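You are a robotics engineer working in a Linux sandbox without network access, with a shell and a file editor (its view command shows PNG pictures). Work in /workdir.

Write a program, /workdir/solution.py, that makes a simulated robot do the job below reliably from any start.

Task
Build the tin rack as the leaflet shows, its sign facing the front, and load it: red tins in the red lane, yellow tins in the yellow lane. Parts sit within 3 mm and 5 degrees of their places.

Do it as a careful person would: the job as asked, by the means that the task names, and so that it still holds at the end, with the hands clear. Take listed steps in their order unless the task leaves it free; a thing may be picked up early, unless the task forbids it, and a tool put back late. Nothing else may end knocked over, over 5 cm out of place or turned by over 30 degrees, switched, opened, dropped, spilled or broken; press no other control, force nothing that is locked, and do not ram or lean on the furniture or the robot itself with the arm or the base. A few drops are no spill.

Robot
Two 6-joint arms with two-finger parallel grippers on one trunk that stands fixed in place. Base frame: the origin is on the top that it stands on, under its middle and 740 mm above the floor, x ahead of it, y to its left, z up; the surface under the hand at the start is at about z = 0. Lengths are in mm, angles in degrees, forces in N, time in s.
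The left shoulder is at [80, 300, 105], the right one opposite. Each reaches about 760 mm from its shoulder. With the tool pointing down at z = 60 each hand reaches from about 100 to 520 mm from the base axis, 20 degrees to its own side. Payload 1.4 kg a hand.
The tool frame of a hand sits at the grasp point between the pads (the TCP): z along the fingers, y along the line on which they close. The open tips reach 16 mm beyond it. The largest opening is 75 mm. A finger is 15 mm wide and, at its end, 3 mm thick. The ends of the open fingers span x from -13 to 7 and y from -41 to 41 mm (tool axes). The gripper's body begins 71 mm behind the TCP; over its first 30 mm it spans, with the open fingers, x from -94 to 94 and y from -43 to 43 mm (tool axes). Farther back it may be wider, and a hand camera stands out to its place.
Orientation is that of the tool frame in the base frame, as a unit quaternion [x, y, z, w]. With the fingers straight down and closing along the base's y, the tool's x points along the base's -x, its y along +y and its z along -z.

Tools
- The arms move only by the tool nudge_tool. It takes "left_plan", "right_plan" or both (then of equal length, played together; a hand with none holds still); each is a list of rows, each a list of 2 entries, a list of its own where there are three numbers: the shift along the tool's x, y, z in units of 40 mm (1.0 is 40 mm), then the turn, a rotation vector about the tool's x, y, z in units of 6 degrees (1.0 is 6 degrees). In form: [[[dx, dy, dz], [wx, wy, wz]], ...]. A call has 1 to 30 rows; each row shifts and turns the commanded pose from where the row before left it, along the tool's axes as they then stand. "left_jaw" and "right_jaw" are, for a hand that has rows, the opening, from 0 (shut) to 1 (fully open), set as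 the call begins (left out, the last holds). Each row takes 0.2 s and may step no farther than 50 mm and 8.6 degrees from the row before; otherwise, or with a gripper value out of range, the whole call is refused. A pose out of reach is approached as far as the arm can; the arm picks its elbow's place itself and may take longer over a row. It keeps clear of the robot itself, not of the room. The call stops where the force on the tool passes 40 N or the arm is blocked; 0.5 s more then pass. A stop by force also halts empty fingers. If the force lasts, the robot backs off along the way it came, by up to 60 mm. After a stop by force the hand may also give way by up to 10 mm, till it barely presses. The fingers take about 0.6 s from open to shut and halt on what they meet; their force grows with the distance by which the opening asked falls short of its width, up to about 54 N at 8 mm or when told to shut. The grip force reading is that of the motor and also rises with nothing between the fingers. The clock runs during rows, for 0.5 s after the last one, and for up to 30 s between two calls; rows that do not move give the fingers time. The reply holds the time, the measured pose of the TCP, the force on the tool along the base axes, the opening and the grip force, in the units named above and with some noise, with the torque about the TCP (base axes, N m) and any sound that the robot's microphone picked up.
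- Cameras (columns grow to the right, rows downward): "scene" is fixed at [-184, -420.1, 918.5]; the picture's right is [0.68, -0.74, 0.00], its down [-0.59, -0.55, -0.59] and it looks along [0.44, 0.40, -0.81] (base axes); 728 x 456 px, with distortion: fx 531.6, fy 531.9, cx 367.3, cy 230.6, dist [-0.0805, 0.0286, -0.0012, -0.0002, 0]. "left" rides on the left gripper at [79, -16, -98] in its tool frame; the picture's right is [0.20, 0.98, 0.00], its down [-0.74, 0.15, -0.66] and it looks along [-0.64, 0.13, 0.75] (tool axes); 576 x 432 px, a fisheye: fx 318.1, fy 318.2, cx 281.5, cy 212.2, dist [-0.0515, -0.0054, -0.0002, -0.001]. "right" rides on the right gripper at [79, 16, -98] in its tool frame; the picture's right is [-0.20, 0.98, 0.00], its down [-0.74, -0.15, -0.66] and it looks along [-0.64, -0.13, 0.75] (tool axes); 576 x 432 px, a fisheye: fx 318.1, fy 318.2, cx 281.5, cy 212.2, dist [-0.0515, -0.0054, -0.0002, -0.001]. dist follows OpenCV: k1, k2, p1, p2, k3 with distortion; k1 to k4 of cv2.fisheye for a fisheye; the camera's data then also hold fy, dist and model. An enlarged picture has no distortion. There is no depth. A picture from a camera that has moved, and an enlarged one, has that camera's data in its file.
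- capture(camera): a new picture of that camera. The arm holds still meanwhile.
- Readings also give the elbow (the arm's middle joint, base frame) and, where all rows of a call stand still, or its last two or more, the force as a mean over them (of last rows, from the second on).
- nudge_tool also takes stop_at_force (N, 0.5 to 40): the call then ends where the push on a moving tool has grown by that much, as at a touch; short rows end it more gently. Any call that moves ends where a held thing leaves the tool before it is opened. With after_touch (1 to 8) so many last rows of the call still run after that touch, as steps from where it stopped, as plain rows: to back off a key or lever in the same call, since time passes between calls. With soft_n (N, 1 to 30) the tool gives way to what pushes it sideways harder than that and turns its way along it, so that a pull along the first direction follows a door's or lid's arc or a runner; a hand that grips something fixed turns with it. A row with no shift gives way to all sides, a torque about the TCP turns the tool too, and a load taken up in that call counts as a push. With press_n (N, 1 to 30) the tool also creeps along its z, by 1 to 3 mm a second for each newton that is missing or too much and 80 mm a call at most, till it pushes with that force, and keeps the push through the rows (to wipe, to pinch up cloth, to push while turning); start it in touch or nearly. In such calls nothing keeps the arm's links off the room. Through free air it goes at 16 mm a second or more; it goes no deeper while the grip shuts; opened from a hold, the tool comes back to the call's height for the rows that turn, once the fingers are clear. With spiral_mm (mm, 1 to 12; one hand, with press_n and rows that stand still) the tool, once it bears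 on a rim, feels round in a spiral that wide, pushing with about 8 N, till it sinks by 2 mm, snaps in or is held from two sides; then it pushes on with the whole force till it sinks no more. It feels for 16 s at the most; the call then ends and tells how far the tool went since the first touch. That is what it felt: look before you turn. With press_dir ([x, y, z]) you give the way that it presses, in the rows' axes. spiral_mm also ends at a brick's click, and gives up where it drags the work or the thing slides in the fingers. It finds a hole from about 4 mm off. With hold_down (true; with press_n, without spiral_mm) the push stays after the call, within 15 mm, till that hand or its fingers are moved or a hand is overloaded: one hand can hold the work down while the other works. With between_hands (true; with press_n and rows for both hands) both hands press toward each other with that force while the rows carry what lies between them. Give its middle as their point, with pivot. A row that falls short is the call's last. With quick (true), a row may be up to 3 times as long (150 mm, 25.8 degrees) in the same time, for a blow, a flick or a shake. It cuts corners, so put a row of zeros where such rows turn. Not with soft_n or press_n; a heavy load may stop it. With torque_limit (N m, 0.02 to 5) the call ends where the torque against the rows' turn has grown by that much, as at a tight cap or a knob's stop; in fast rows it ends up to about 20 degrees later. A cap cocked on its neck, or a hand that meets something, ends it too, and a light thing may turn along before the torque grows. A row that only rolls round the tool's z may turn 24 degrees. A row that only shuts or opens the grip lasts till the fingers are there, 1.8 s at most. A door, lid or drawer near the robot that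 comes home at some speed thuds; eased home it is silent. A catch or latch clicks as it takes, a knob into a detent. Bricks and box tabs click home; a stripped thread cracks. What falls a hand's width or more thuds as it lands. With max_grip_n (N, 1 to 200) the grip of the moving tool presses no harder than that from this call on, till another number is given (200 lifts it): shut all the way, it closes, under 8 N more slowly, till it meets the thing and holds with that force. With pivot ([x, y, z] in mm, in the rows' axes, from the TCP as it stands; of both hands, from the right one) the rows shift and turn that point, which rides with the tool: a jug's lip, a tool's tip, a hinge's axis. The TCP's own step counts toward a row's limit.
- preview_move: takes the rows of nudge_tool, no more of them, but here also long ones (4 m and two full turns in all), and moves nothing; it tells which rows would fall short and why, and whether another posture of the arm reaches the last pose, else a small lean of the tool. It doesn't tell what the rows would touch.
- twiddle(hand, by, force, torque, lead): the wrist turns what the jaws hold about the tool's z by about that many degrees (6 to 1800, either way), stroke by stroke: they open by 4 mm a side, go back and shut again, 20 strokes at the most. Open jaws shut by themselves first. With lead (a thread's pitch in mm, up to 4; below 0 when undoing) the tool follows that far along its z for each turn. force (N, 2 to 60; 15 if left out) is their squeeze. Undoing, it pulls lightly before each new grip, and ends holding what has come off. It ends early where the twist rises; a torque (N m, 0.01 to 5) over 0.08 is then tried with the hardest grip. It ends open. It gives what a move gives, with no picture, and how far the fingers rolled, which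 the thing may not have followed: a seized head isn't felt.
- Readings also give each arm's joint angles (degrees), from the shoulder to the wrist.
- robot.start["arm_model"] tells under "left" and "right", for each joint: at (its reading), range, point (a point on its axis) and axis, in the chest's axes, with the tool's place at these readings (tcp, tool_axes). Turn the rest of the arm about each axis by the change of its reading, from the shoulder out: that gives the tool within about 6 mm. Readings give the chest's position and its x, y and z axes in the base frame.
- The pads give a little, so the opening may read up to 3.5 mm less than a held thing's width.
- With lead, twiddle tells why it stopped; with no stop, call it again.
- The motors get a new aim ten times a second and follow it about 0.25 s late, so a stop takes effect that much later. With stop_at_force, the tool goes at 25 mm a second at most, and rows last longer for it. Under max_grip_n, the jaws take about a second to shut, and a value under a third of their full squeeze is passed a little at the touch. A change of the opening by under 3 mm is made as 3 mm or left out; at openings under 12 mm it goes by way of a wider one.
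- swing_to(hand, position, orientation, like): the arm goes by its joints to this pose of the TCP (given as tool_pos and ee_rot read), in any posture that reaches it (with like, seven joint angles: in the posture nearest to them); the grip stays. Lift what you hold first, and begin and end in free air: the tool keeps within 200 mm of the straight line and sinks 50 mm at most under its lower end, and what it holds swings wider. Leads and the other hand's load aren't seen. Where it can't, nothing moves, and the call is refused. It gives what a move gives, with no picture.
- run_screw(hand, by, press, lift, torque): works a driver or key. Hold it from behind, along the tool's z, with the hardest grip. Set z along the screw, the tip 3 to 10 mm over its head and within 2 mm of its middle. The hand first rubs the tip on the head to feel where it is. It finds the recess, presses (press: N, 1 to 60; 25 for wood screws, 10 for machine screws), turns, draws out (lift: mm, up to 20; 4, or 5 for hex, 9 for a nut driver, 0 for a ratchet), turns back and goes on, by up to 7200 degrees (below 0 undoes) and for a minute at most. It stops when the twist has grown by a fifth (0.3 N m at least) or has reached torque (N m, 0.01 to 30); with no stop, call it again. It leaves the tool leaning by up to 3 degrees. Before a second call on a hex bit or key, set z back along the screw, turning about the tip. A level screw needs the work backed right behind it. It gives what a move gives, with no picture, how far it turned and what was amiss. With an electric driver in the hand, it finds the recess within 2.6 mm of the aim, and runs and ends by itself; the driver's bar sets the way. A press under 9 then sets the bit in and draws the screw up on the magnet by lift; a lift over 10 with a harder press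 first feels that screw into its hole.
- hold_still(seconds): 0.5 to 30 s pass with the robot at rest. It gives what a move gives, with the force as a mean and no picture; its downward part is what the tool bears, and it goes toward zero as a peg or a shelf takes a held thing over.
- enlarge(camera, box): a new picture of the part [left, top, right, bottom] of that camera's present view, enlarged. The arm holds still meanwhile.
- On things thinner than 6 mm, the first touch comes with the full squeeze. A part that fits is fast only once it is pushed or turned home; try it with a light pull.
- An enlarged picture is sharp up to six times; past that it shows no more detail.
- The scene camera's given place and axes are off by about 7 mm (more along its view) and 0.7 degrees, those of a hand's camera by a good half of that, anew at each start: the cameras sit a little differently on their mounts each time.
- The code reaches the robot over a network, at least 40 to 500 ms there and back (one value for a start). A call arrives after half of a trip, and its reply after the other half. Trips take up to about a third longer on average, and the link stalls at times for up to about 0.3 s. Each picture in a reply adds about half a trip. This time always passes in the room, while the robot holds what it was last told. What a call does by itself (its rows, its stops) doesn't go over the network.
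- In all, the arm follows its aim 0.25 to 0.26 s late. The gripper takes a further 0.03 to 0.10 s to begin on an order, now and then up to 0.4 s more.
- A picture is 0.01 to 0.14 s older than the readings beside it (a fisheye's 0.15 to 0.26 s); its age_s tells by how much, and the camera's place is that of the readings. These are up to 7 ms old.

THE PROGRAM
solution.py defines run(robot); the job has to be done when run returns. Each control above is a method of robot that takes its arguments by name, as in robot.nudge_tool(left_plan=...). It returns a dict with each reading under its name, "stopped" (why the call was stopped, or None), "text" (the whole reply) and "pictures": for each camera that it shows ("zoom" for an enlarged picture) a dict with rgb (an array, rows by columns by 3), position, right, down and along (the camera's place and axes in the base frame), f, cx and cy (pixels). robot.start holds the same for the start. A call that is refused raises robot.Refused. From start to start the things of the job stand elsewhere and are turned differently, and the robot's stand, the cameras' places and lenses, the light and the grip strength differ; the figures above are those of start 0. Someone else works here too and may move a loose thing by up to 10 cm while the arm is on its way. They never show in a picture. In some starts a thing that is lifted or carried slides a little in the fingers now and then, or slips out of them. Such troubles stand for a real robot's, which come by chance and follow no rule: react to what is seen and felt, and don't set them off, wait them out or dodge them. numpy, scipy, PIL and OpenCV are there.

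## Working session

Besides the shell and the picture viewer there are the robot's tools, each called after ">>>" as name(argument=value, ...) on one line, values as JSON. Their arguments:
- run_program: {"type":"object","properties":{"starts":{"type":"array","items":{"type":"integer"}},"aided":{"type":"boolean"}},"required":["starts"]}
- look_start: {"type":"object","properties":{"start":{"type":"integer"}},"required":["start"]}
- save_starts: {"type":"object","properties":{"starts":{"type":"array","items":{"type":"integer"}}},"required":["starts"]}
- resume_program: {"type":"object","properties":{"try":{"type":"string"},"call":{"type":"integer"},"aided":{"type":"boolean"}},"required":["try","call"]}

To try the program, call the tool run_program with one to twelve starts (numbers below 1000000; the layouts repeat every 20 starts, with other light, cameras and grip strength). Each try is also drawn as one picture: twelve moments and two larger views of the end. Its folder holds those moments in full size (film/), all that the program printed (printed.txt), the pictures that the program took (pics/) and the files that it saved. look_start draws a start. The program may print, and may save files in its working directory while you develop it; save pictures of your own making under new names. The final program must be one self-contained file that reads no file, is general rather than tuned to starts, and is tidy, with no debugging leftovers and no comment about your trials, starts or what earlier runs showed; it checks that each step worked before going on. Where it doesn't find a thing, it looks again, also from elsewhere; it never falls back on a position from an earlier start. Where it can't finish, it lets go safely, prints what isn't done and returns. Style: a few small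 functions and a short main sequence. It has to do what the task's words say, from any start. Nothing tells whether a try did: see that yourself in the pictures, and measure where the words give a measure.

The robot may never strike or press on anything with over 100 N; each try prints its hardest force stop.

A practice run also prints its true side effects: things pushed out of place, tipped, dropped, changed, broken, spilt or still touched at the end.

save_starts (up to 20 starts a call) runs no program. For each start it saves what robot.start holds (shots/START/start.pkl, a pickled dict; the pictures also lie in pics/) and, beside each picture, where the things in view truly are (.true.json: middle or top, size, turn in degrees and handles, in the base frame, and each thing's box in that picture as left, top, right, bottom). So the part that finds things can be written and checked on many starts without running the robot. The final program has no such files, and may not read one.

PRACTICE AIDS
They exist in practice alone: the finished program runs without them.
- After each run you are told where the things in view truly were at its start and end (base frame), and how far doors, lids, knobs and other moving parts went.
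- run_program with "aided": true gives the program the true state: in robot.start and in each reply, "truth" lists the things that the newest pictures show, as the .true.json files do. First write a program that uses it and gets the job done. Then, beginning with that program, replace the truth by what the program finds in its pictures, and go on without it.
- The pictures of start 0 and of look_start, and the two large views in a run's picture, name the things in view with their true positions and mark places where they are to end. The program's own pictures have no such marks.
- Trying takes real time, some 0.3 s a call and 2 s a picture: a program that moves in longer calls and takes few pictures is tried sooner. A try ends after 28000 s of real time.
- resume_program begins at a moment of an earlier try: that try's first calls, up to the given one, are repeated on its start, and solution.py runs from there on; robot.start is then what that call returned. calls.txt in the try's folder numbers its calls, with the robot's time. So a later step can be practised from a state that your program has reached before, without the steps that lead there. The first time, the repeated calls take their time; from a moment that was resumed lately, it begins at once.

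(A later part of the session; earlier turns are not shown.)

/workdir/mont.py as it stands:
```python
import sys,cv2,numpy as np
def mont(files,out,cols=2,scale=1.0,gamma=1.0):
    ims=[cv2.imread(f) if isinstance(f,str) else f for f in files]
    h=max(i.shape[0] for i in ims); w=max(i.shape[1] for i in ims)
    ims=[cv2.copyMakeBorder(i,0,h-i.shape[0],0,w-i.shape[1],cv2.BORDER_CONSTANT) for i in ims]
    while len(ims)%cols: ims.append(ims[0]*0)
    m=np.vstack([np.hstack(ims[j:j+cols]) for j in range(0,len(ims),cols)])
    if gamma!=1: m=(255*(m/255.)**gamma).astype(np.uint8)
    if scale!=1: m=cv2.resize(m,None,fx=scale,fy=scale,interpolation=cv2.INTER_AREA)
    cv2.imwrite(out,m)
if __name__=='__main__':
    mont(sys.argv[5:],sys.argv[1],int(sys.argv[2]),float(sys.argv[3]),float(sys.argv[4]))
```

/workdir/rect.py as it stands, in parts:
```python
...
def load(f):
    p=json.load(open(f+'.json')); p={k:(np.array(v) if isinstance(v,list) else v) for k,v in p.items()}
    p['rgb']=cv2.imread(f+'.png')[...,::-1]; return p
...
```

View /workdir/v/a.png

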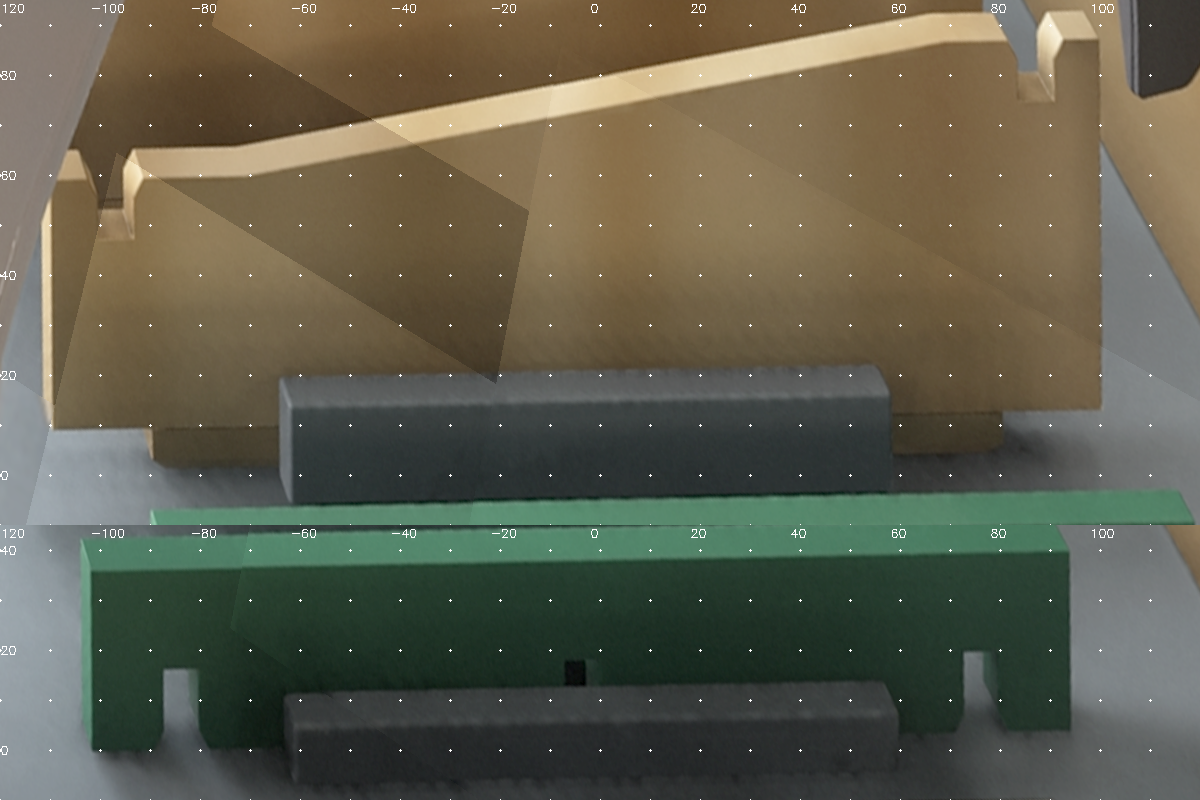

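```bash
cd /workdir
cat > src/a_geom.py <<'E'
import numpy as np
import cv2
from scipy.spatial.transform import Rotation as Rot

X, Y, Z = np.eye(3)


def shift(x=0.0, y=0.0, z=0.0):
    T = np.eye(4)
    T[:3, 3] = x, y, z
    return T


def turn(axis, degrees):
    T = np.eye(4)
    T[:3, :3] = cv2.Rodrigues(np.radians(degrees) * np.asarray(axis, float))[0]
    return T


def pose_of(v):
    """Pose from [x, y, z in mm, rotation vector in degrees]."""
    return shift(*v[:3]) @ turn(v[3:6], 1.0)


def vector_of(T):
    return np.r_[T[:3, 3], Rot.from_matrix(T[:3, :3]).as_rotvec(degrees=True)]


def inv(T):
    return np.linalg.inv(T)


def apply(T, points):
    return np.asarray(points, float) @ T[:3, :3].T + T[:3, 3]


def heading(T):
    return np.degrees(np.arctan2(T[1, 0], T[0, 0]))


def wrap(degrees):
    return (degrees + 180.0) % 360.0 - 180.0


def blend(A, B, s):
    """The pose a share s of the way from A to B."""
    return A @ pose_of(s * vector_of(inv(A) @ B))


DOWN = turn(Y, 180)
SHOULDER = {"left": np.array([60.0, 300.0, 105.0]), "right": np.array([60.0, -300.0, 105.0])}
SHOULDER_OUT, UPPER_ARM, FOREARM, FOREARM_BEND, WRIST = 20.0, 264.05, 252.2, 13.75, 74.0
HAND = np.array([44.0, 0.0, 166.3])
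LIMITS = np.array([[-140, 140], [-88, 118], [2, 175], [-88, 88], [-88, 88], [-118, 118]], float)


def links(side, q):
    """The frames after each joint; the last is the tool's."""
    steps = [shift(*SHOULDER[side]) @ turn(Z, q[0]),
             shift(x=SHOULDER_OUT) @ turn(Y, q[1]),
             shift(z=UPPER_ARM) @ turn(Y, q[2] - FOREARM_BEND),
             shift(z=FOREARM) @ turn(Y, q[3] + FOREARM_BEND - 180),
             shift(z=-WRIST) @ turn(X, q[4]),
             turn(Z, q[5]) @ DOWN @ shift(*HAND)]
    for i in range(1, 6):
        steps[i] = steps[i - 1] @ steps[i]
    return steps


def tool_at(side, q):
    return links(side, q)[-1]


def joints_for(side, T):
    """Joint angles that give the tool pose T, and the degrees left to the nearest limit."""
    w = apply(T, -HAND) - SHOULDER[side]
    yaw = np.degrees(np.arctan2(w[1], w[0]))
    M = turn(Z, -yaw) @ T @ DOWN
    pitch, roll = np.arctan2(M[0, 2], M[2, 2]), np.arcsin(np.clip(-M[1, 2], -1, 1))
    spin = np.arctan2(M[1, 0], M[1, 1])
    r = np.hypot(w[0], w[1]) + WRIST * np.sin(pitch) - SHOULDER_OUT
    h = w[2] + WRIST * np.cos(pitch)
    c = (r * r + h * h - UPPER_ARM ** 2 - FOREARM ** 2) / (2 * UPPER_ARM * FOREARM)
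    bend = np.arccos(np.clip(c, -1, 1))
    lean = np.arctan2(r, h) - np.arctan2(FOREARM * np.sin(bend), UPPER_ARM + FOREARM * np.cos(bend))
    lean, bend, pitch, roll, spin = np.degrees([lean, bend, pitch, roll, spin])
    q = np.array([yaw, lean, bend + FOREARM_BEND, pitch + 180 - lean - bend - FOREARM_BEND, roll, spin])
    room = min((q - LIMITS[:, 0]).min(), (LIMITS[:, 1] - q).min(), bend - 15 - 100 * max(c - 1, 0))
    return q, room
E
cat > t2.py <<'E'
exec(open('src/a_geom.py').read())
import pickle,json
d=pickle.load(open('shots/0/start.pkl','rb'))
for h in('left','right'):
    T=np.eye(4);T[:3,:3]=Rot.from_quat(d[h+'_ee_rot']).as_matrix();T[:3,3]=d[h+'_tool_pos']
    q,m=joints_for(h,T);print(q.round(2),m,d[h+'_joint angles'],vector_of(inv(T)@tool_at(h,q)).round(3))
def ray(p,uv):
    K=np.array([[p['f'],0,p['cx']],[0,p['fy'],p['cy']],[0,0,1]]);n=cv2.undistortPoints(np.array([[uv]],float),K,p['dist'])[0,0]
    return n[0]*p['right']+n[1]*p['down']+p['along']
def onz(p,uv,z=0):
    r=ray(p,uv);return p['position']+r*(z-p['position'][2])/r[2]
P=lambda s:pickle.load(open(f'shots/{s}/start.pkl','rb'))['pictures']['scene']
for s,pts in {0:[(346,131),(490,220)],14:[(276,262),(353,190)],13:[(262,225),(358,150)],16:[(390,122),(500,218)],18:[(245,210),(339,149)],12:[(255,256),(375,170)],7:[(290,235),(401,167)]}.items():
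    b=json.load(open(f'shots/{s}/pics/000_scene.true.json'))['things'][0]['centre']
    print(s,b,[onz(P(s),x).round() for x in pts])
p=P(0);a=onz(p,(346,131));r=ray(p,(389,11));t=(a[1]-p['position'][1])/r[1];print('top',p['position']+t*r)
print('mast',onz(p,(262,348)),'table',[onz(p,x).round() for x in[(38,164),(678,258),(305,456)]])
E
python3 t2.py
```

```text
[-0.42 24.93 75.21 80.55 -0.35  0.53] 7.450954483802207 [0.4, 24.9, 0.0, 75.3, 80.5, 89.7, 0.5] [-0. -0. -0.  0. -0.  0.]
[ 0.51 25.56 73.62 81.84  0.46  0.41] 6.156234614100498 [0.5, 25.5, 0.0, 73.6, 81.9, 89.6, -0.4] [-0. -0.  0.  0. -0. -0.]
0 [318.0, 66.0, 11.0] [array([502., 280.,   0.]), array([ 514., -144.,    0.])]
14 [359.0, -20.0, 11.0] [array([510., 132.,   0.]), array([ 498., -187.,    0.])]
13 [269.0, 31.0, 11.0] [array([472., 181.,   0.]), array([ 458., -164.,    0.])]
16 [319.0, 102.0, 11.0] [array([543., 357.,   0.]), array([586., -92.,   0.])]
18 [349.0, 35.0, 11.0] [array([612., 128.,   0.]), array([ 517., -179.,    0.])]
12 [295.0, 117.0, 11.0] [array([454., 350.,   0.]), array([448., -58.,   0.])]
7 [339.0, 28.0, 11.0] [array([468., 213.,   0.]), array([ 479., -166.,    0.])]
top [652.49252027 280.24217801 260.31557983]
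mast [-19.23281047  -4.33320057   0.        ] table [array([-82., 759.,   0.]), array([ 702., -500.,    0.]), array([ -99., -202.,    0.])]
```

```bash
cd /workdir; cat > t3.py <<'E'
exec(open('src/a_geom.py').read())
import json
def things(s): return json.load(open(f'shots/{s}/pics/000_scene.true.json'))['things']
def best(side,src,dst,gz,up_s,up_d,offs=(-30,0,30),tilts=range(-50,51,10),flipdst=False):
    out=[]
    for fd in ((0,180) if flipdst else (0,)):
     for f in (0,180):
      for o in offs:
        for t in tilts:
            G=shift(o,0,gz)@turn(Z,f)@turn(Y,t)@DOWN
            D=dst@turn(Z,fd)
            m=min(joints_for(side,T@G)[1] for T in (src,shift(z=up_s)@src,D,shift(z=up_d)@D))
            out.append((min(m,6)-abs(t)*.03-abs(o)*.02,round(m),f,o,t))
    return max(out)[1:]
for s in range(20):
    th=things(s); b=th[0]; B=shift(*b['centre'][:2])@turn(Z,b['yaw'])
    W=[t for t in th if t['name']=='lane wall'][::-1]; C=[t for t in th if t['name']=='cross bar'][::-1]; S=[t for t in th if t['name']=='rack sign'][0]
    row=[]
    for w,x in zip(W,(80,0,-80)):
        row.append(best('left',shift(*w['centre'][:2],9)@turn(Z,w['yaw']+90),B@shift(x,10,13)@turn(Z,90),58,50,25))
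    for c,(y,z) in zip(C,((-82,44),(102,68))):
        row.append(best('left',shift(*c['centre'][:2],9)@turn(Z,c['yaw']),B@shift(0,y,z),32,50,40,flipdst=True))
    row.append(best('left',shift(*S['centre'][:2],9)@turn(Z,S['yaw']),B@shift(0,-112,13),32,50,25))
    T=[t for t in th if 'paste' in t['name']]
    row.append(best('right',shift(*T[0]['centre'])@turn(Z,90),B@shift(-40,56,72),5,60,65,offs=(0,),flipdst=True))
    row.append(best('right',shift(*T[0]['centre']),B@shift(-40,6,16)@turn(Z,90),12,20,25))
    print(s,b['centre'][:2],b['yaw'],' '.join('%d/%d,%d,%d'%r for r in row))
E
python3 t3.py
```

```text
0 [318.0, 66.0] -94.0 16/0,0,-10 13/0,0,0 13/0,0,0 14/0,0,0 7/0,0,10 20/0,0,0 11/0,0,-30 7/0,0,-10
1 [353.0, 121.0] -81.0 6/0,0,0 11/0,0,0 9/0,0,0 14/0,0,0 9/0,0,-20 20/0,0,0 1/0,0,-50 6/0,0,-30
2 [304.0, 98.0] -103.0 11/0,0,0 9/0,0,0 7/0,0,0 15/0,0,0 7/0,0,10 19/0,0,0 8/0,0,-30 11/0,0,-30
3 [318.0, 132.0] -85.0 12/0,0,0 11/0,0,0 9/0,0,0 15/0,0,0 8/0,0,10 19/0,0,0 24/0,0,-50 23/0,0,-40
4 [323.0, 27.0] -91.0 9/0,0,-10 9/0,0,0 14/0,0,0 11/0,0,0 17/0,0,-30 20/0,0,0 20/0,0,-30 17/0,0,-10
5 [307.0, 81.0] -84.0 8/0,0,0 12/0,0,0 10/0,0,0 14/0,0,0 14/0,0,-20 19/0,0,0 25/0,0,-40 21/0,0,-20
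6 [270.0, 90.0] -97.0 13/0,0,0 14/0,0,0 13/0,0,0 15/0,0,0 10/0,0,10 20/0,0,0 23/0,0,-30 10/180,0,10
7 [339.0, 28.0] 104.0 3/0,30,10 8/0,30,0 6/0,0,0 6/0,0,-10 15/0,0,-10 -6/0,30,20 10/0,0,-10 -13/180,-30,0
8 [284.0, 118.0] -84.0 14/0,0,0 13/0,0,0 11/0,0,0 15/0,0,0 10/0,0,-10 20/0,0,0 18/0,0,-40 7/0,0,-20
9 [338.0, 67.0] -95.0 15/0,0,-10 11/0,0,0 10/0,0,0 13/0,0,0 11/0,0,-30 19/0,0,0 28/0,0,-40 15/0,0,-20
10 [323.0, 0.0] -83.0 11/0,0,-20 7/0,0,0 12/0,0,0 7/0,0,0 7/0,0,-20 18/0,0,0 18/0,0,-30 10/0,0,0
11 [366.0, 44.0] 91.0 -15/0,30,30 -6/0,30,20 -1/0,30,10 10/0,0,-20 15/0,0,-10 7/0,30,10 8/0,0,-10 -3/0,30,30
12 [295.0, 117.0] -94.0 13/0,0,0 13/0,0,0 12/0,0,0 15/0,0,0 11/0,0,10 20/0,0,0 25/0,0,-40 8/180,0,10
13 [269.0, 31.0] -87.0 6/0,0,0 14/0,0,0 14/0,0,0 12/0,0,0 17/0,0,-20 20/0,0,0 11/0,0,-20 13/0,0,0
14 [359.0, -20.0] -87.0 16/0,0,-30 10/0,0,-10 9/0,0,0 16/0,0,-10 24/0,0,-40 15/0,0,0 15/0,0,-30 8/0,0,0
15 [295.0, 28.0] 5.0 -4/0,30,10 -13/0,30,10 -23/0,30,20 7/0,0,10 8/0,0,0 12/0,0,-10 9/0,0,-20 18/0,0,0
16 [319.0, 102.0] -86.0 9/0,0,0 12/0,0,0 10/0,0,0 14/0,0,0 12/0,0,-20 19/0,0,0 12/0,0,-40 25/0,0,-30
17 [350.0, 41.0] -96.0 9/0,0,-10 6/0,0,0 12/0,0,0 11/0,0,0 6/0,0,-30 19/0,0,0 8/0,0,-30 8/0,0,-10
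18 [349.0, 35.0] -82.0 15/0,0,-20 7/0,0,0 12/0,0,0 9/0,0,0 19/0,0,-30 18/0,0,0 22/0,0,-40 13/0,0,-10
19 [330.0, 139.0] -89.0 11/0,0,0 13/0,0,0 11/0,0,0 15/0,0,0 9/0,0,10 20/0,0,0 21/0,0,-50 6/180,0,30
```

```bash
cd /workdir
cat > dev.py <<'E'
exec(open('/workdir/src/a_geom.py').read())
import pickle
class Arm:
    def __init__(s,robot,side):
        s.robot,s.side=robot,side; s.note(robot.start)
    def note(s,r):
        s.r=r; s.pose=shift(*r[s.side+'_tool_pos']); s.pose[:3,:3]=Rot.from_quat(r[s.side+'_ee_rot']).as_matrix()
        s.gap=r[s.side+'_finger_gap']; s.force=np.array(r[s.side+'_wrist_force'])
    def rows(s,poses,jaw=None,**kw):
        rows=[];prev=s.pose
        for T in poses:
            v=vector_of(inv(prev)@T); rows.append([(v[:3]/40).tolist(),(v[3:]/6).tolist()]); prev=T
        for i in range(0,len(rows),30):
            a={s.side+'_plan':rows[i:i+30]}
            if jaw is not None: a[s.side+'_jaw']=jaw/75
            s.note(s.robot.nudge_tool(**a,**kw))
            if s.r['stopped']: print('stopped',s.r['stopped']); break
    def line(s,T,step=30,ang=6,rest=0,**kw):
        v=vector_of(inv(s.pose)@T); n=int(max(np.linalg.norm(v[:3])/step,np.linalg.norm(v[3:])/ang))+1
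        s.rows([blend(s.pose,T,(i+1)/n) for i in range(n)]+[T]*rest,**kw)
    def joints(s,T,**kw):
        q0=joints_for(s.side,s.pose)[0]; q1,m=joints_for(s.side,T)
        n=2
        while True:
            P=[tool_at(s.side,q0+(q1-q0)*i/n) for i in range(n+1)]
            V=np.array([vector_of(inv(a)@b) for a,b in zip(P,P[1:])])
            if np.linalg.norm(V[:,:3],axis=1).max()<35 and np.linalg.norm(V[:,3:],axis=1).max()<8: break
            n+=1
        s.rows(P[1:]+[T],**kw)
E
cat > solution.py <<'E'
exec(open('/workdir/dev.py').read())
def run(robot):
    rng=np.random.default_rng(int(robot.start['left_tool_pos'][2]*10))
    b=robot.start['truth'][0]; c=np.array(b['centre'])
    log=[]; k=0
    for side in('left','right'):
        a=Arm(robot,side); home=a.pose
        a.joints(shift(260,a.pose[1,3],175)@turn(Y,-15)@DOWN)
        a.joints(shift(260,a.pose[1,3]*.5,175)@turn(Y,-15)@DOWN)
        n=0
        for yaw in (0,-40,-90,-130,-90,-40,0,40,0) if side=='left' else (0,40,90,130,90,40,0,-40,0):
          for rep in range(2):
            for tries in range(3000):
                T=shift(c[0]+rng.uniform(-60,70),c[1]+rng.uniform(-90,90),rng.uniform(90,190))@turn(Z,yaw+rng.uniform(-10,10))@turn(Y,rng.uniform(-25,15))@turn(X,rng.uniform(-8,8))@DOWN
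                cam=T@shift(79,0,-98); d=T[:3,:3]@[-.25,0,.97]; hit=cam[:3,3]-d*cam[2,3]/d[2]
                if joints_for(side,T)[1]>4 and np.hypot(*(hit-c)[:2])<50: break
            else: continue
            a.joints(T); a.line(a.pose,rest=1)
            p=robot.capture(camera=side)['pictures'][side]; k+=1
            log.append(dict(side=side,target=T,pose=a.pose,q=a.r[side+'_joint angles'],force=a.force,pic=p))
        a.joints(shift(260,home[1,3]*.5,175)@turn(Y,-15)@DOWN)
        a.joints(shift(260,home[1,3],175)@turn(Y,-15)@DOWN)
    pickle.dump(dict(log=log,truth=robot.start['truth']),open('log.pkl','wb'))
E
```

```text
(no output)
```

>>> run_program(starts=[0,13], aided=true)

```text
start 0: the program ran to its end; ended at 146 s after 116 calls; force stops 0; side effects: none; picture: runs/007_start0/film.png
truly, at the start (base frame, mm): tin rack base middle [318.0, 66.0, 11.0], turned -94.0 degrees; lane wall middle [310.0, 468.0, 51.0], turned -99.0 degrees; lane wall middle [303.0, 423.0, 51.0], turned -99.0 degrees; lane wall middle [296.0, 377.0, 51.0], turned -99.0 degrees; cross bar middle [289.0, 332.0, 27.0], turned -9.0 degrees; cross bar middle [282.0, 286.0, 27.0], turned -9.0 degrees; lane ramp middle [279.0, -310.0, 25.0], turned 80.0 degrees; lane ramp middle [317.0, -409.0, 25.0], turned 47.0 degrees; tomato paste tin middle [255.0, -119.0, 36.0], turned -101.0 degrees; tomato paste tin middle [341.0, -137.0, 36.0], turned -101.0 degrees; tomato paste tin middle [428.0, -155.0, 36.0], turned -101.0 degrees; chilli paste tin middle [235.0, -217.0, 36.0], turned -101.0 degrees; chilli paste tin middle [321.0, -235.0, 36.0], turned -101.0 degrees; chilli paste tin middle [407.0, -253.0, 36.0], turned -101.0 degrees; rack sign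 middle [275.0, 241.0, 27.0], turned -9.0 degrees; tin board middle [318.0, -248.0, 9.0], turned -102.0 degrees
truly, at the end (base frame, mm): tin rack base middle [318.0, 66.0, 11.0], turned -94.0 degrees; lane wall middle [310.0, 468.0, 51.0], turned -99.0 degrees; lane wall middle [303.0, 423.0, 51.0], turned -99.0 degrees; lane wall middle [296.0, 377.0, 51.0], turned -99.0 degrees; cross bar middle [289.0, 332.0, 27.0], turned -9.0 degrees; cross bar middle [282.0, 286.0, 27.0], turned -9.0 degrees; lane ramp middle [279.0, -310.0, 25.0], turned 80.0 degrees; lane ramp middle [317.0, -409.0, 25.0], turned 47.0 degrees; tomato paste tin middle [255.0, -119.0, 36.0], turned -101.0 degrees; tomato paste tin middle [341.0, -137.0, 36.0], turned -101.0 degrees; tomato paste tin middle [428.0, -155.0, 36.0], turned -101.0 degrees; chilli paste tin middle [235.0, -217.0, 36.0], turned -101.0 degrees; chilli paste tin middle [321.0, -235.0, 36.0], turned -101.0 degrees; chilli paste tin middle [407.0, -253.0, 36.0], turned -101.0 degrees; rack sign middle [275.0, 241.0, 27.0], turned -9.0 degrees; plywood parts board middle [292.0, 354.0, 15.0], turned -99.0 degrees

start 13: the program ran to its end; ended at 173 s after 116 calls; force stops 0; side effects: none; picture: runs/007_start13/film.png
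truly, at the start (base frame, mm): tin rack base middle [269.0, 31.0, 11.0], turned -87.0 degrees; lane wall middle [297.0, 422.0, 51.0], turned -94.0 degrees; lane wall middle [294.0, 376.0, 51.0], turned -94.0 degrees; lane wall middle [291.0, 331.0, 51.0], turned -94.0 degrees; cross bar middle [288.0, 285.0, 27.0], turned -4.0 degrees; cross bar middle [285.0, 239.0, 27.0], turned -4.0 degrees; lane ramp middle [298.0, -335.0, 25.0], turned -91.0 degrees; lane ramp middle [234.0, -488.0, 16.0], turned -108.0 degrees; tomato paste tin middle [213.0, -153.0, 36.0], turned -92.0 degrees; tomato paste tin middle [301.0, -154.0, 36.0], turned -92.0 degrees; tomato paste tin middle [389.0, -156.0, 36.0], turned -92.0 degrees; chilli paste tin middle [211.0, -253.0, 36.0], turned -92.0 degrees; chilli paste tin middle [299.0, -254.0, 36.0], turned -91.0 degrees; chilli paste tin middle [387.0, -256.0, 36.0], turned -92.0 degrees; rack sign middle [282.0, 193.0, 27.0], turned -4.0 degrees; tin board middle [299.0, -267.0, 9.0], turned -91.0 degrees
truly, at the end (base frame, mm): tin rack base middle [269.0, 31.0, 11.0], turned -87.0 degrees; lane wall middle [297.0, 422.0, 51.0], turned -94.0 degrees; lane wall middle [294.0, 376.0, 51.0], turned -94.0 degrees; lane wall middle [291.0, 331.0, 51.0], turned -94.0 degrees; cross bar middle [288.0, 285.0, 27.0], turned -4.0 degrees; cross bar middle [285.0, 239.0, 27.0], turned -4.0 degrees; lane ramp middle [298.0, -335.0, 25.0], turned -91.0 degrees; lane ramp middle [234.0, -488.0, 16.0], turned -108.0 degrees; tomato paste tin middle [213.0, -153.0, 36.0], turned -92.0 degrees; tomato paste tin middle [301.0, -154.0, 36.0], turned -92.0 degrees; tomato paste tin middle [389.0, -156.0, 36.0], turned -92.0 degrees; chilli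 paste tin middle [211.0, -253.0, 36.0], turned -92.0 degrees; chilli paste tin middle [299.0, -254.0, 36.0], turned -91.0 degrees; chilli paste tin middle [387.0, -256.0, 36.0], turned -92.0 degrees; rack sign middle [282.0, 193.0, 27.0], turned -4.0 degrees; plywood parts board middle [289.0, 308.0, 15.0], turned -94.0 degrees
```

```bash
cd /workdir; ls runs/007_start0/pics/*.png | wc -l; python3 mont.py v/a.png 4 0.65 0.8 $(ls runs/007_start0/pics/*.png | sed -n '4~3p' | head -12)
```

```text
39
```

View /workdir/v/a.png

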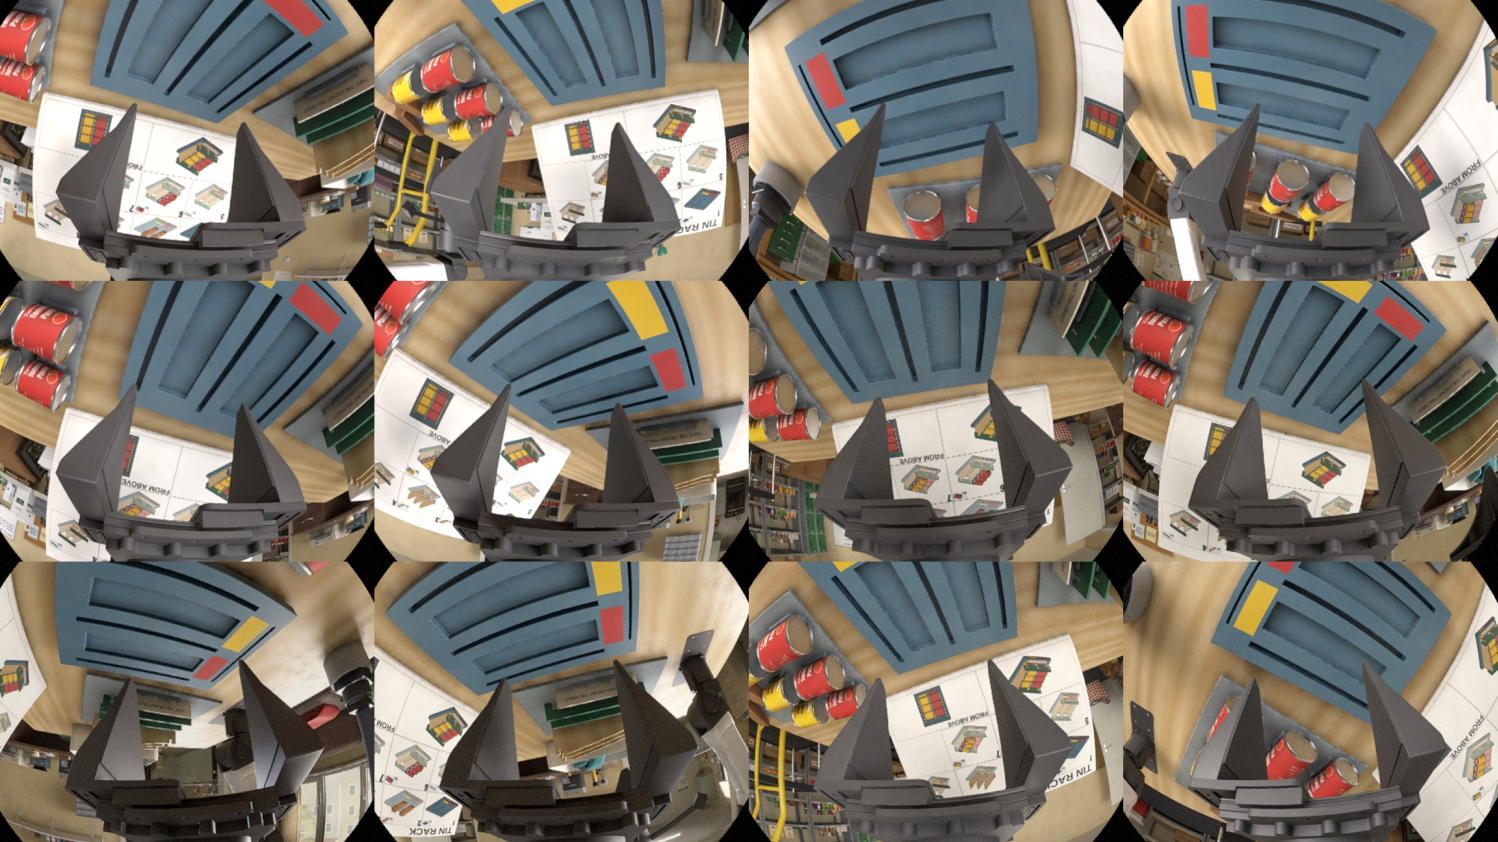

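```bash
cd /workdir; cat > fit0.py <<'E'
exec(open('/workdir/src/a_geom.py').read())
from scipy.spatial import ConvexHull
import pickle

class View:
    def __init__(s,p):
        s.p=p; s.rgb=p['rgb']; s.img=cv2.GaussianBlur(p['rgb'].astype(np.float32),(0,0),0.7)
        s.f=np.array([p['f'],p.get('fy',p['f'])]); s.c=np.array([p['cx'],p['cy']]); s.k=p.get('dist',np.zeros(5)); s.fish=p.get('model')=='fisheye'
        s.pose=np.eye(4); U,_,V=np.linalg.svd(np.c_[p['right'],p['down'],p['along']]); s.pose[:3,:3]=U@V; s.pose[:3,3]=p['position']
    def project(s,P):
        r=np.hypot(P[...,0],P[...,1])+1e-9; k=s.k
        if s.fish:
            t=np.minimum(np.arctan2(r,P[...,2]),1.4); t2=t*t
            g=t*(1+t2*(k[0]+t2*(k[1]+t2*(k[2]+t2*k[3]))))/r
            return P[...,:2]*g[...,None]*s.f+s.c
        z=np.maximum(P[...,2],1e-3); x=P[...,0]/z; y=P[...,1]/z; r2=np.minimum(x*x+y*y,1.5); g=1+r2*(k[0]+r2*k[1])
        return np.stack([x*g+2*k[2]*x*y+k[3]*(r2+2*x*x),y*g+k[2]*(r2+2*y*y)+2*k[3]*x*y],-1)*s.f+s.c
def sample(img,uv):
    uv=uv.astype(np.float32); return cv2.remap(img,uv[...,0],uv[...,1],cv2.INTER_LINEAR,borderMode=cv2.BORDER_REPLICATE)
def loop(pts,step=4.0):
    P=[];T=[];I=[]
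    for i,(a,b) in enumerate(zip(pts,np.roll(pts,-1,0))):
        L=np.linalg.norm(b-a); n=max(1,int((L-2)/step))
        for s in (np.arange(n)+.5)/n: P.append(a+(b-a)*s);T.append((b-a)/L);I.append(i)
    return np.array(P),np.array(T),np.array(I)
def rect(x0,x1,y0,y1,z): return np.array([[x0,y0,z],[x1,y0,z],[x1,y1,z],[x0,y1,z]],float)
def base_model(R):
    P=[];T=[];I=[]
    for j,r in enumerate(R):
        p,t,i=loop(rect(*r)); P.append(p);T.append(t);I.append(i+4*j)
    return np.vstack(P),np.vstack(T),np.concatenate(I)
def adj(T):
    R=T[:3,:3];p=T[:3,3];K=np.array([[0,-p[2],p[1]],[p[2],0,-p[0]],[-p[1],p[0],0]])
    return np.block([[R,np.radians(1)*K@R],[np.zeros((3,3)),R]])
def linearize(v,M,P,Tn):
    Pc=apply(M,P); uv=v.project(Pc); G=np.stack([(v.project(Pc+.1*M[:3,i])-uv)/.1 for i in range(3)],-1)
    t=np.einsum('nij,nj->ni',G,Tn); t/=np.linalg.norm(t,axis=1,keepdims=True)+1e-9; n=np.c_[-t[:,1],t[:,0]]
    g=np.einsum('ni,nij->nj',n,G); return uv,t,n,np.c_[g,np.radians(1)*np.cross(P,g)]
def profiles(v,uv,t,n,R,step=1.):
    d=np.arange(-R-step,R+step*1.1,step); pr=0
    for a in(-2,0,2): pr=pr+sample(v.img,uv[:,None]+d[None,:,None]*n[:,None]+a*t[:,None])/3
    g=np.linalg.norm(pr[:,2:]-pr[:,:-2],axis=2)/(2*step); return d[1:-1],g
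def fit(v,M,model,cov,mask,rng,wide=True):
    P,Tn,I=model; M0=M.copy(); W=np.linalg.inv(cov); L=np.linalg.cholesky(cov)
    def vis(M):
        uv=v.project(apply(M,P)); h,w=mask.shape
        return (uv[:,0]>4)&(uv[:,0]<w-5)&(uv[:,1]>4)&(uv[:,1]<h-5)&(sample(mask,uv[None])[0]>.5)
    if wide:
      for sc,blur,N in((1,4,6000),(.35,2,3000),(.12,1,1500)):
        ok=vis(M); ok[1::2]=False; uv,t,n,J=linearize(v,M,P[ok],Tn[ok]); R=int(60*sc+6)
        d,g=profiles(v,uv,t,n,R); e=(g/(g+8)).astype(np.float32); e=cv2.GaussianBlur(e,(0,1),blur); e-=cv2.blur(e,(8*blur+1,1))
        D=rng.standard_normal((N,6))@L.T*sc; D[0]=0
        idx=np.clip(np.round(D@J.T).astype(int)+R,0,2*R); s=e[np.arange(len(J)),idx].sum(1)
        M=M@pose_of(D[s.argmax()])
    for R in(6,4,3,2,2):
        ok=vis(M); uv,t,n,J=linearize(v,M,P[ok],Tn[ok]); d,g=profiles(v,uv,t,n,R+.5,.5)
        k=(g*np.exp(-.5*(d/R)**2))[:,1:-1].argmax(1)+1; i=np.arange(len(k)); a,b,c=g[i,k-1],g[i,k],g[i,k+1]
        r=d[k]+.5*np.clip(.5*(a-c)/np.minimum(a-2*b+c,-1e-6),-1,1); w0=b/(b+8)*(b>3)
        x=np.zeros(6); x0=vector_of(inv(M0)@M)
        for _ in range(6):
            e=r-J@x; w=w0/(1+(e/(.2*R+.1))**2)**2; H=J.T@(J*w[:,None])/.25
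            x=np.linalg.solve(H+W,J.T@(w*r)/.25-W@x0)
        M=M@pose_of(x)
    return M,dict(ok=ok,e=e,w=w,J=J,uv=uv,n=n,H=H,share=np.mean((abs(e)<1)&(b>3)),r=r)
def finger_mask(pics):
    st=np.array([p['rgb'] for p in pics]).astype(float); dark=(st.max(3)<115)&(st.max(3)-st.min(3)<25)
    m=(dark.mean(0)>.6).astype(np.uint8); m=cv2.morphologyEx(m,cv2.MORPH_CLOSE,np.ones((9,9))); m[340:]=1
    return 1-cv2.dilate(m,np.ones((13,13))).astype(np.float32)
E
cat > t4.py <<'E'
exec(open('fit0.py').read())
from mont import mont
R=[[-100,100,-122,122,21]]+[[x-3.6,x+3.6,-77,97,21] for x in(-80,0,80)]+[[x-30,x+30,-103,-77,21] for x in(-40,40)]+[[-71,71,-114,-110,21]]+[[x-17.7,x+17.7,-71,83,21] for x in(-40,40)]
R=np.array(R,float)
rng=np.random.default_rng(0); data=[]
for run in('007_start0','007_start13'):
    d=pickle.load(open(f'runs/{run}/log.pkl','rb')); b=d['truth'][0]; B=shift(*b['centre'][:2])@turn(Z,b['yaw'])
    for side in('left','right'):
        L=[l for l in d['log'] if l['side']==side]; mask=finger_mask([l['pic'] for l in L]); 
        for l in L: l.update(run=run,B=B,mask=mask,v=View(l['pic'])); data.append(l)
model=base_model(R[:7]); ims=[]
for l in data:
    v=l['v']; M=inv(v.pose)@l['B']; A=adj(inv(M)); cov=A@np.diag(np.r_[[7.]*3,[2.]*3]**2)@A.T
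    l['M'],l['i']=max((fit(v,M,model,cov,l['mask'],rng) for _ in range(4)),key=lambda r:r[1]['share'])
print([round(l['i']['share'],2) for l in data])
model=base_model(R)
for it in range(4):
    num=np.zeros(36);den=np.zeros(36)
    for l in data:
        if l['i']['share']<.6: continue
        v=l['v']; l['M'],i=fit(v,l['M'],model,np.eye(6)*100,l['mask'],rng,False); I=model[2][i['ok']]
        s=np.where(I%2==0,i['J'][:,1],i['J'][:,0]); np.add.at(num,I,i['w']*s*i['e']); np.add.at(den,I,i['w']*s*s)
    dl=(num/(den+1e-9)).reshape(-1,4)[:,[3,1,0,2]]; R[:,:4]+=dl; model=base_model(R)
print(R.round(2))
for l in data[::9]:
    im=l['v'].rgb[...,::-1].copy()
    for u in l['v'].project(apply(l['M'],model[0])): cv2.circle(im,tuple(np.round(u).astype(int)),1,(0,255,0),-1)
    ims.append(im[:300])
mont(ims,'v/a.png',4,.65)
for l in data: del l['v'],l['mask']; l['pic']={k:x for k,x in l['pic'].items() if k!='rgb'}
pickle.dump(data,open('cal1.pkl','wb'))
E
time python3 t4.py
```

```text
[np.float64(0.99), np.float64(0.99), np.float64(0.98), np.float64(0.97), np.float64(0.99), np.float64(0.99), np.float64(0.97), np.float64(0.98), np.float64(0.99), np.float64(0.99), np.float64(0.99), np.float64(0.98), np.float64(1.0), np.float64(0.99), np.float64(0.99), np.float64(0.97), np.float64(0.99), np.float64(0.99), np.float64(0.99), np.float64(0.99), np.float64(0.99), np.float64(0.99), np.float64(0.99), np.float64(1.0), np.float64(1.0), np.float64(0.99), np.float64(0.99), np.float64(0.99), np.float64(0.99), np.float64(0.99), np.float64(0.98), np.float64(0.99), np.float64(0.97), np.float64(0.99), np.float64(0.99), np.float64(1.0), np.float64(0.99), np.float64(1.0), np.float64(0.98), np.float64(0.96), np.float64(1.0), np.float64(0.99), np.float64(1.0), np.float64(0.99), np.float64(0.97), np.float64(1.0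), np.float64(0.96), np.float64(0.99), np.float64(1.0), np.float64(0.99), np.float64(0.99), np.float64(0.99), np.float64(1.0), np.float64(0.99), np.float64(0.99), np.float64(0.95), np.float64(0.97), np.float64(0.97), np.float64(0.99), np.float64(0.97), np.float64(0.99), np.float64(0.97), np.float64(0.99), np.float64(0.97), np.float64(0.94), np.float64(0.96), np.float64(0.97), np.float64(0.99), np.float64(0.97), np.float64(0.97), np.float64(0.98), np.float64(0.98)]
[[ -99.97   99.98 -122.28  121.93   21.  ]
 [ -83.48  -76.8   -76.37   95.35   21.  ]
 [  -3.36    3.41  -76.37   95.47   21.  ]
 [  76.72   83.53  -76.39   95.29   21.  ]
 [ -70.27   -9.88 -102.84  -76.59   21.  ]
 [   9.93   70.48 -102.98  -76.48   21.  ]
 [ -70.69   70.52 -113.56 -110.07   21.  ]
 [ -57.77  -22.32  -71.21   82.26   21.  ]
 [  22.29   57.72  -71.23   82.21   21.  ]]
real	0m12.976s
user	0m20.438s
sys	0m0.523s
```

View /workdir/v/a.png

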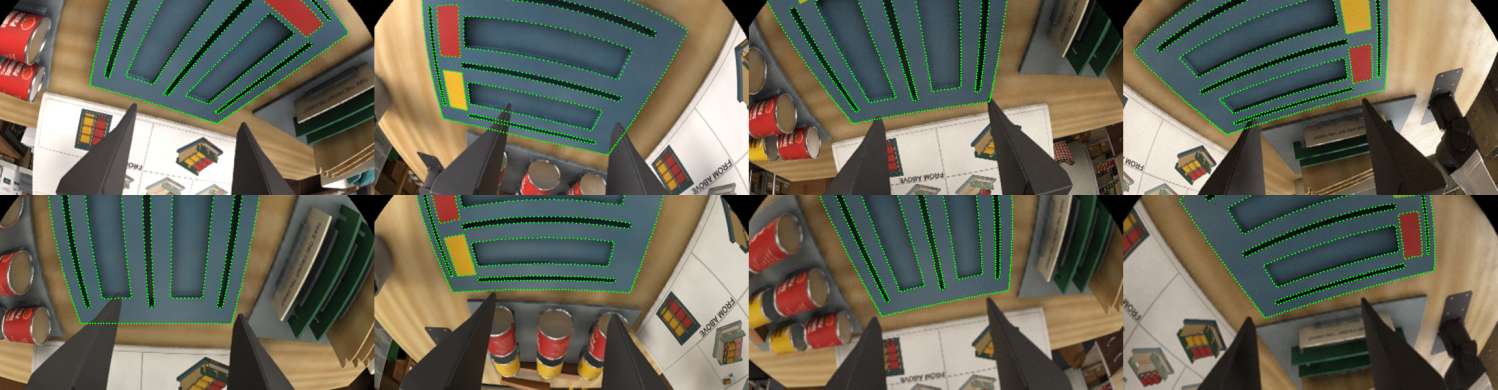

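```bash
cd /workdir; cat > t5.py <<'E'
exec(open('src/a_geom.py').read())
import pickle
from scipy.optimize import least_squares
np.set_printoptions(precision=2,suppress=True,linewidth=160)
data=pickle.load(open('cal1.pkl','rb'))
def campose(p):
    T=np.eye(4); U,_,V=np.linalg.svd(np.c_[p['right'],p['down'],p['along']]); T[:3,:3]=U@V; T[:3,3]=p['position']; return T
def torques(side,q):
    L=links(side,q); axes=[2,1,1,1,0,2]
    ms=[(1,[0,0,130],1.4),(2,[0,0,125],1.0),(3,[0,0,-50],.45),(4,[0,0,-35],.35),(5,[-30,0,-90],.75)]
    t=np.zeros(6)
    for j in range(6):
        o=L[j][:3,3] if j<5 else L[4][:3,3]; a=L[j][:3,axes[j]] if j<5 else L[4][:3,2]
        for k,c,m in ms:
            if k>=j: t[j]+=np.cross((apply(L[k],c)-o)/1000,[0,0,-9.81*m])@a
    return t
for run in('007_start0','007_start13'):
  for side in('left','right'):
    D=[l for l in data if l['run']==run and l['side']==side]
    mount=inv(D[0]['pose'])@campose(D[0]['pic'])
    Q=np.array([joints_for(side,campose(l['pic'])@inv(mount))[0] for l in D]); Tq=np.array([torques(side,q) for q in Q])
    Qt=np.array([joints_for(side,l['B']@inv(l['M'])@inv(mount))[0] for l in D])
    Qc=np.array([joints_for(side,l['target'])[0] for l in D])
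    print(run,side,'dq mean',(Qt-Q).mean(0),'std',(Qt-Q).std(0),'track',(Q-Qc).mean(0),(Q-Qc).std(0))
    if run=='007_start0' and side=='left':
        print(np.c_[Qt-Q,Tq[:,1:5],np.sign(np.diff(Q,axis=0,prepend=Q[:1]))])
    for mode in(0,1,2):
        S=np.sign(np.diff(Q,axis=0,prepend=Q[:1]))
        def res(x):
            out=[]
            for l,q,t,s in zip(D,Q,Tq,S):
                dq=x[:6]+(x[15:21]*t if mode>0 else 0)+(x[21:27]*s if mode>1 else 0)
                T=tool_at(side,q+dq); Tt=l['B']@pose_of([x[12],x[13],0,0,0,x[14]])@inv(l['M'])@inv(mount@pose_of(x[6:12]))
                out.append(vector_of(inv(T)@Tt)*[1,1,1,3,3,3])
            return np.r_[np.ravel(out),x[:6]/3,x[6:9]/3,x[9:12]/.4,x[12:15]/.3,x[15:]/2]
        r=least_squares(res,np.zeros(27)); e=r.fun[:6*len(D)].reshape(-1,6)/[1,1,1,3,3,3]
        print('  ',mode,'rms',e.std(0),'off',r.x[:6],'mount',r.x[6:12],'comp',r.x[16:20],'bl',r.x[21:])
E
python3 t5.py
```

```text
007_start0 left dq mean [-1.71 -1.38  1.12 -0.51  2.14  4.79] std [0.75 0.92 0.95 0.37 0.33 0.72] track [-0.05  0.07 -0.15  0.07  0.1  -0.03] [0.3  0.94 0.81 0.57 0.65 0.52]
[[-2.09 -0.41  0.13 -0.08  2.26  5.33  7.18  5.3   0.24 -0.16  0.    0.    0.    0.    0.    0.  ]
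 [-1.63 -1.37  1.34 -0.98  1.96  4.73  9.38  5.12  0.07  0.03  1.    1.   -1.    1.   -1.   -1.  ]
 [-2.14 -1.37  1.54 -0.76  2.44  5.15  7.08  5.43  0.42 -0.11 -1.   -1.    1.   -1.    1.   -1.  ]
 [-2.89 -1.71  1.44 -0.49  2.95  5.45  5.48  5.58  0.56 -0.05  1.   -1.   -1.    1.   -1.   -1.  ]
 [-1.33 -2.39  2.28 -0.85  1.98  4.31  7.45  5.08  0.07 -0.01  1.    1.   -1.    1.   -1.   -1.  ]
 [-1.28 -2.66  1.86 -0.25  2.01  4.16  5.39  5.34  0.35 -0.    1.   -1.    1.   -1.   -1.   -1.  ]
 [-0.56 -1.99  1.97 -0.66  1.58  3.93  8.49  4.96 -0.1  -0.14 -1.    1.   -1.    1.    1.   -1.  ]
 [-0.45 -1.66  1.45 -0.51  1.74  3.5   8.1   4.96 -0.09 -0.06  1.   -1.    1.    1.   -1.   -1.  ]
 [-1.11 -2.7   1.89 -0.52  1.95  4.06  5.38  5.11  0.17  0.13  1.   -1.    1.    1.   -1.    1.  ]
 [-0.35 -2.47  2.63 -1.05  1.72  3.63  8.54  5.08  0.02  0.08 -1.    1.   -1.   -1.    1.   -1.  ]
 [-2.51 -1.69  1.62 -0.6   2.51  5.56  6.28  5.27  0.33 -0.09 -1.   -1.    1.    1.    1.    1.  ]
 [-1.83 -2.07  1.62 -0.83  2.22  4.77  6.74  5.34  0.3   0.06  1.    1.    1.   -1.   -1.    1.  ]
 [-1.66 -1.04  0.75 -0.86  2.12  4.85  8.52  5.23  0.17  0.03 -1.    1.   -1.    1.    1.    1.  ]
 [-1.77 -0.98  0.98 -0.8   1.89  4.93  9.12  5.16  0.1  -0.06  1.    1.   -1.    1.    1.   -1.  ]
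 [-1.7   0.09 -0.72 -0.14  2.03  4.93  7.74  5.04 -0.   -0.07 -1.   -1.    1.    1.    1.    1.  ]
 [-1.93  0.21 -0.66  0.03  2.22  5.16  7.12  5.18  0.13 -0.14 -1.   -1.    1.   -1.    1.    1.  ]
 [-2.97 -0.17  0.04  0.31  2.64  6.28  5.38  5.31  0.29 -0.19 -1.   -1.    1.    1.    1.   -1.  ]
 [-2.55 -0.39  0.07 -0.21  2.28  5.46  7.08  5.18  0.14 -0.12  1.    1.   -1.    1.   -1.    1.  ]]
   0 rms [0.73 0.88 1.   0.12 0.08 0.15] off [-0.95 -0.88  1.61 -1.62  1.88  3.52] mount [-4.03  0.39 -7.25 -0.14 -0.18 -0.02] comp [0. 0. 0. 0.] bl [0. 0. 0. 0. 0. 0.]
   1 rms [0.74 0.84 0.57 0.14 0.08 0.15] off [-0.96 -1.74  0.87 -1.5   1.94  3.48] mount [-4.06 -0.24 -6.52 -0.15 -0.22 -0.05] comp [0.11 0.12 0.33 1.02] bl [0. 0. 0. 0. 0. 0.]
   2 rms [0.57 0.8  0.48 0.14 0.08 0.11] off [-0.96 -1.89  0.87 -1.6   1.97  3.5 ] mount [-4.    0.07 -6.88 -0.15 -0.22 -0.06] comp [0.13 0.14 0.32 1.26] bl [-0.1  -0.05 -0.01  0.02  0.01 -0.02]
007_start0 right dq mean [-0.52 -1.73  3.15 -0.96  0.79 -4.23] std [0.37 0.56 1.24 0.85 0.35 0.34] track [ 0.02  0.    0.05 -0.02  0.   -0.12] [0.4  0.91 0.9  0.88 0.42 0.44]
   0 rms [1.24 1.24 1.25 0.19 0.14 0.17] off [-0.54 -0.64  2.03 -0.59  0.9  -4.06] mount [-1.06  0.35 -3.42 -0.42  0.11  0.24] comp [0. 0. 0. 0.] bl [0. 0. 0. 0. 0. 0.]
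   1 rms [1.07 1.15 0.97 0.19 0.18 0.18] off [-0.51 -2.2   2.29 -0.76  0.9  -4.2 ] mount [-1.18 -0.06 -2.66 -0.47  0.09  0.23] comp [ 0.15 -0.03  0.71  0.93] bl [0. 0. 0. 0. 0. 0.]
   2 rms [1.08 0.9  0.94 0.18 0.18 0.14] off [-0.49 -2.45  2.37 -0.86  0.88 -4.22] mount [-1.21  0.24 -2.93 -0.46  0.1   0.25] comp [ 0.17 -0.04  0.8   0.93] bl [-0.09 -0.07 -0.03 -0.   -0.03 -0.02]
007_start13 left dq mean [ 0.65  1.66 -0.   -0.42  1.23  0.06] std [0.88 0.91 1.12 0.61 0.25 0.84] track [-0.09 -0.19  0.15 -0.1   0.15 -0.01] [0.5  0.94 1.05 0.75 0.84 0.68]
   0 rms [0.92 1.13 0.89 0.13 0.14 0.17] off [ 0.12  0.83 -0.02  0.63  1.46  0.64] mount [ 1.7   0.7   8.23  0.05 -0.19 -0.3 ] comp [0. 0. 0. 0.] bl [0. 0. 0. 0. 0. 0.]
   1 rms [0.92 0.85 0.77 0.14 0.13 0.17] off [ 0.1   0.85 -2.35  0.73  1.44  0.62] mount [ 1.83  0.29  8.78  0.01 -0.17 -0.27] comp [ 0.    0.41  0.32 -0.52] bl [0. 0. 0. 0. 0. 0.]
   2 rms [0.71 0.55 0.73 0.12 0.1  0.14] off [ 0.08  1.08 -2.52  0.47  1.44  0.63] mount [ 1.84  1.33  7.89 -0.01 -0.17 -0.28] comp [-0.03  0.49  0.17 -0.12] bl [-0.19  0.04 -0.02 -0.03 -0.03 -0.07]
007_start13 right dq mean [-1.17  1.77 -1.33  2.11  0.02  5.14] std [0.26 0.31 0.66 0.45 0.16 0.18] track [ 0.03 -0.05  0.09 -0.08 -0.14 -0.09] [0.41 1.15 1.05 0.6  0.81 0.51]
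   0 rms [1.1  1.15 1.24 0.16 0.08 0.14] off [-1.3   1.33 -1.24  2.29  0.07  4.64] mount [ 0.84 -1.81  1.26  0.13 -0.06 -0.2 ] comp [0. 0. 0. 0.] bl [0. 0. 0. 0. 0. 0.]
   1 rms [0.87 0.99 0.62 0.2  0.16 0.15] off [-1.23  2.55 -3.53  2.24 -0.03  4.52] mount [ 0.53 -1.24  0.81  0.1   0.02 -0.13] comp [-0.13  0.42  0.07 -1.38] bl [0. 0. 0. 0. 0. 0.]
   2 rms [0.72 0.61 0.43 0.17 0.11 0.11] off [-1.26  2.47 -2.68  2.   -0.07  4.57] mount [ 0.64 -0.12 -0.66  0.11  0.07 -0.08] comp [-0.11  0.31 -0.27 -1.15] bl [-0.19 -0.01  0.08 -0.02 -0.07 -0.06]
```

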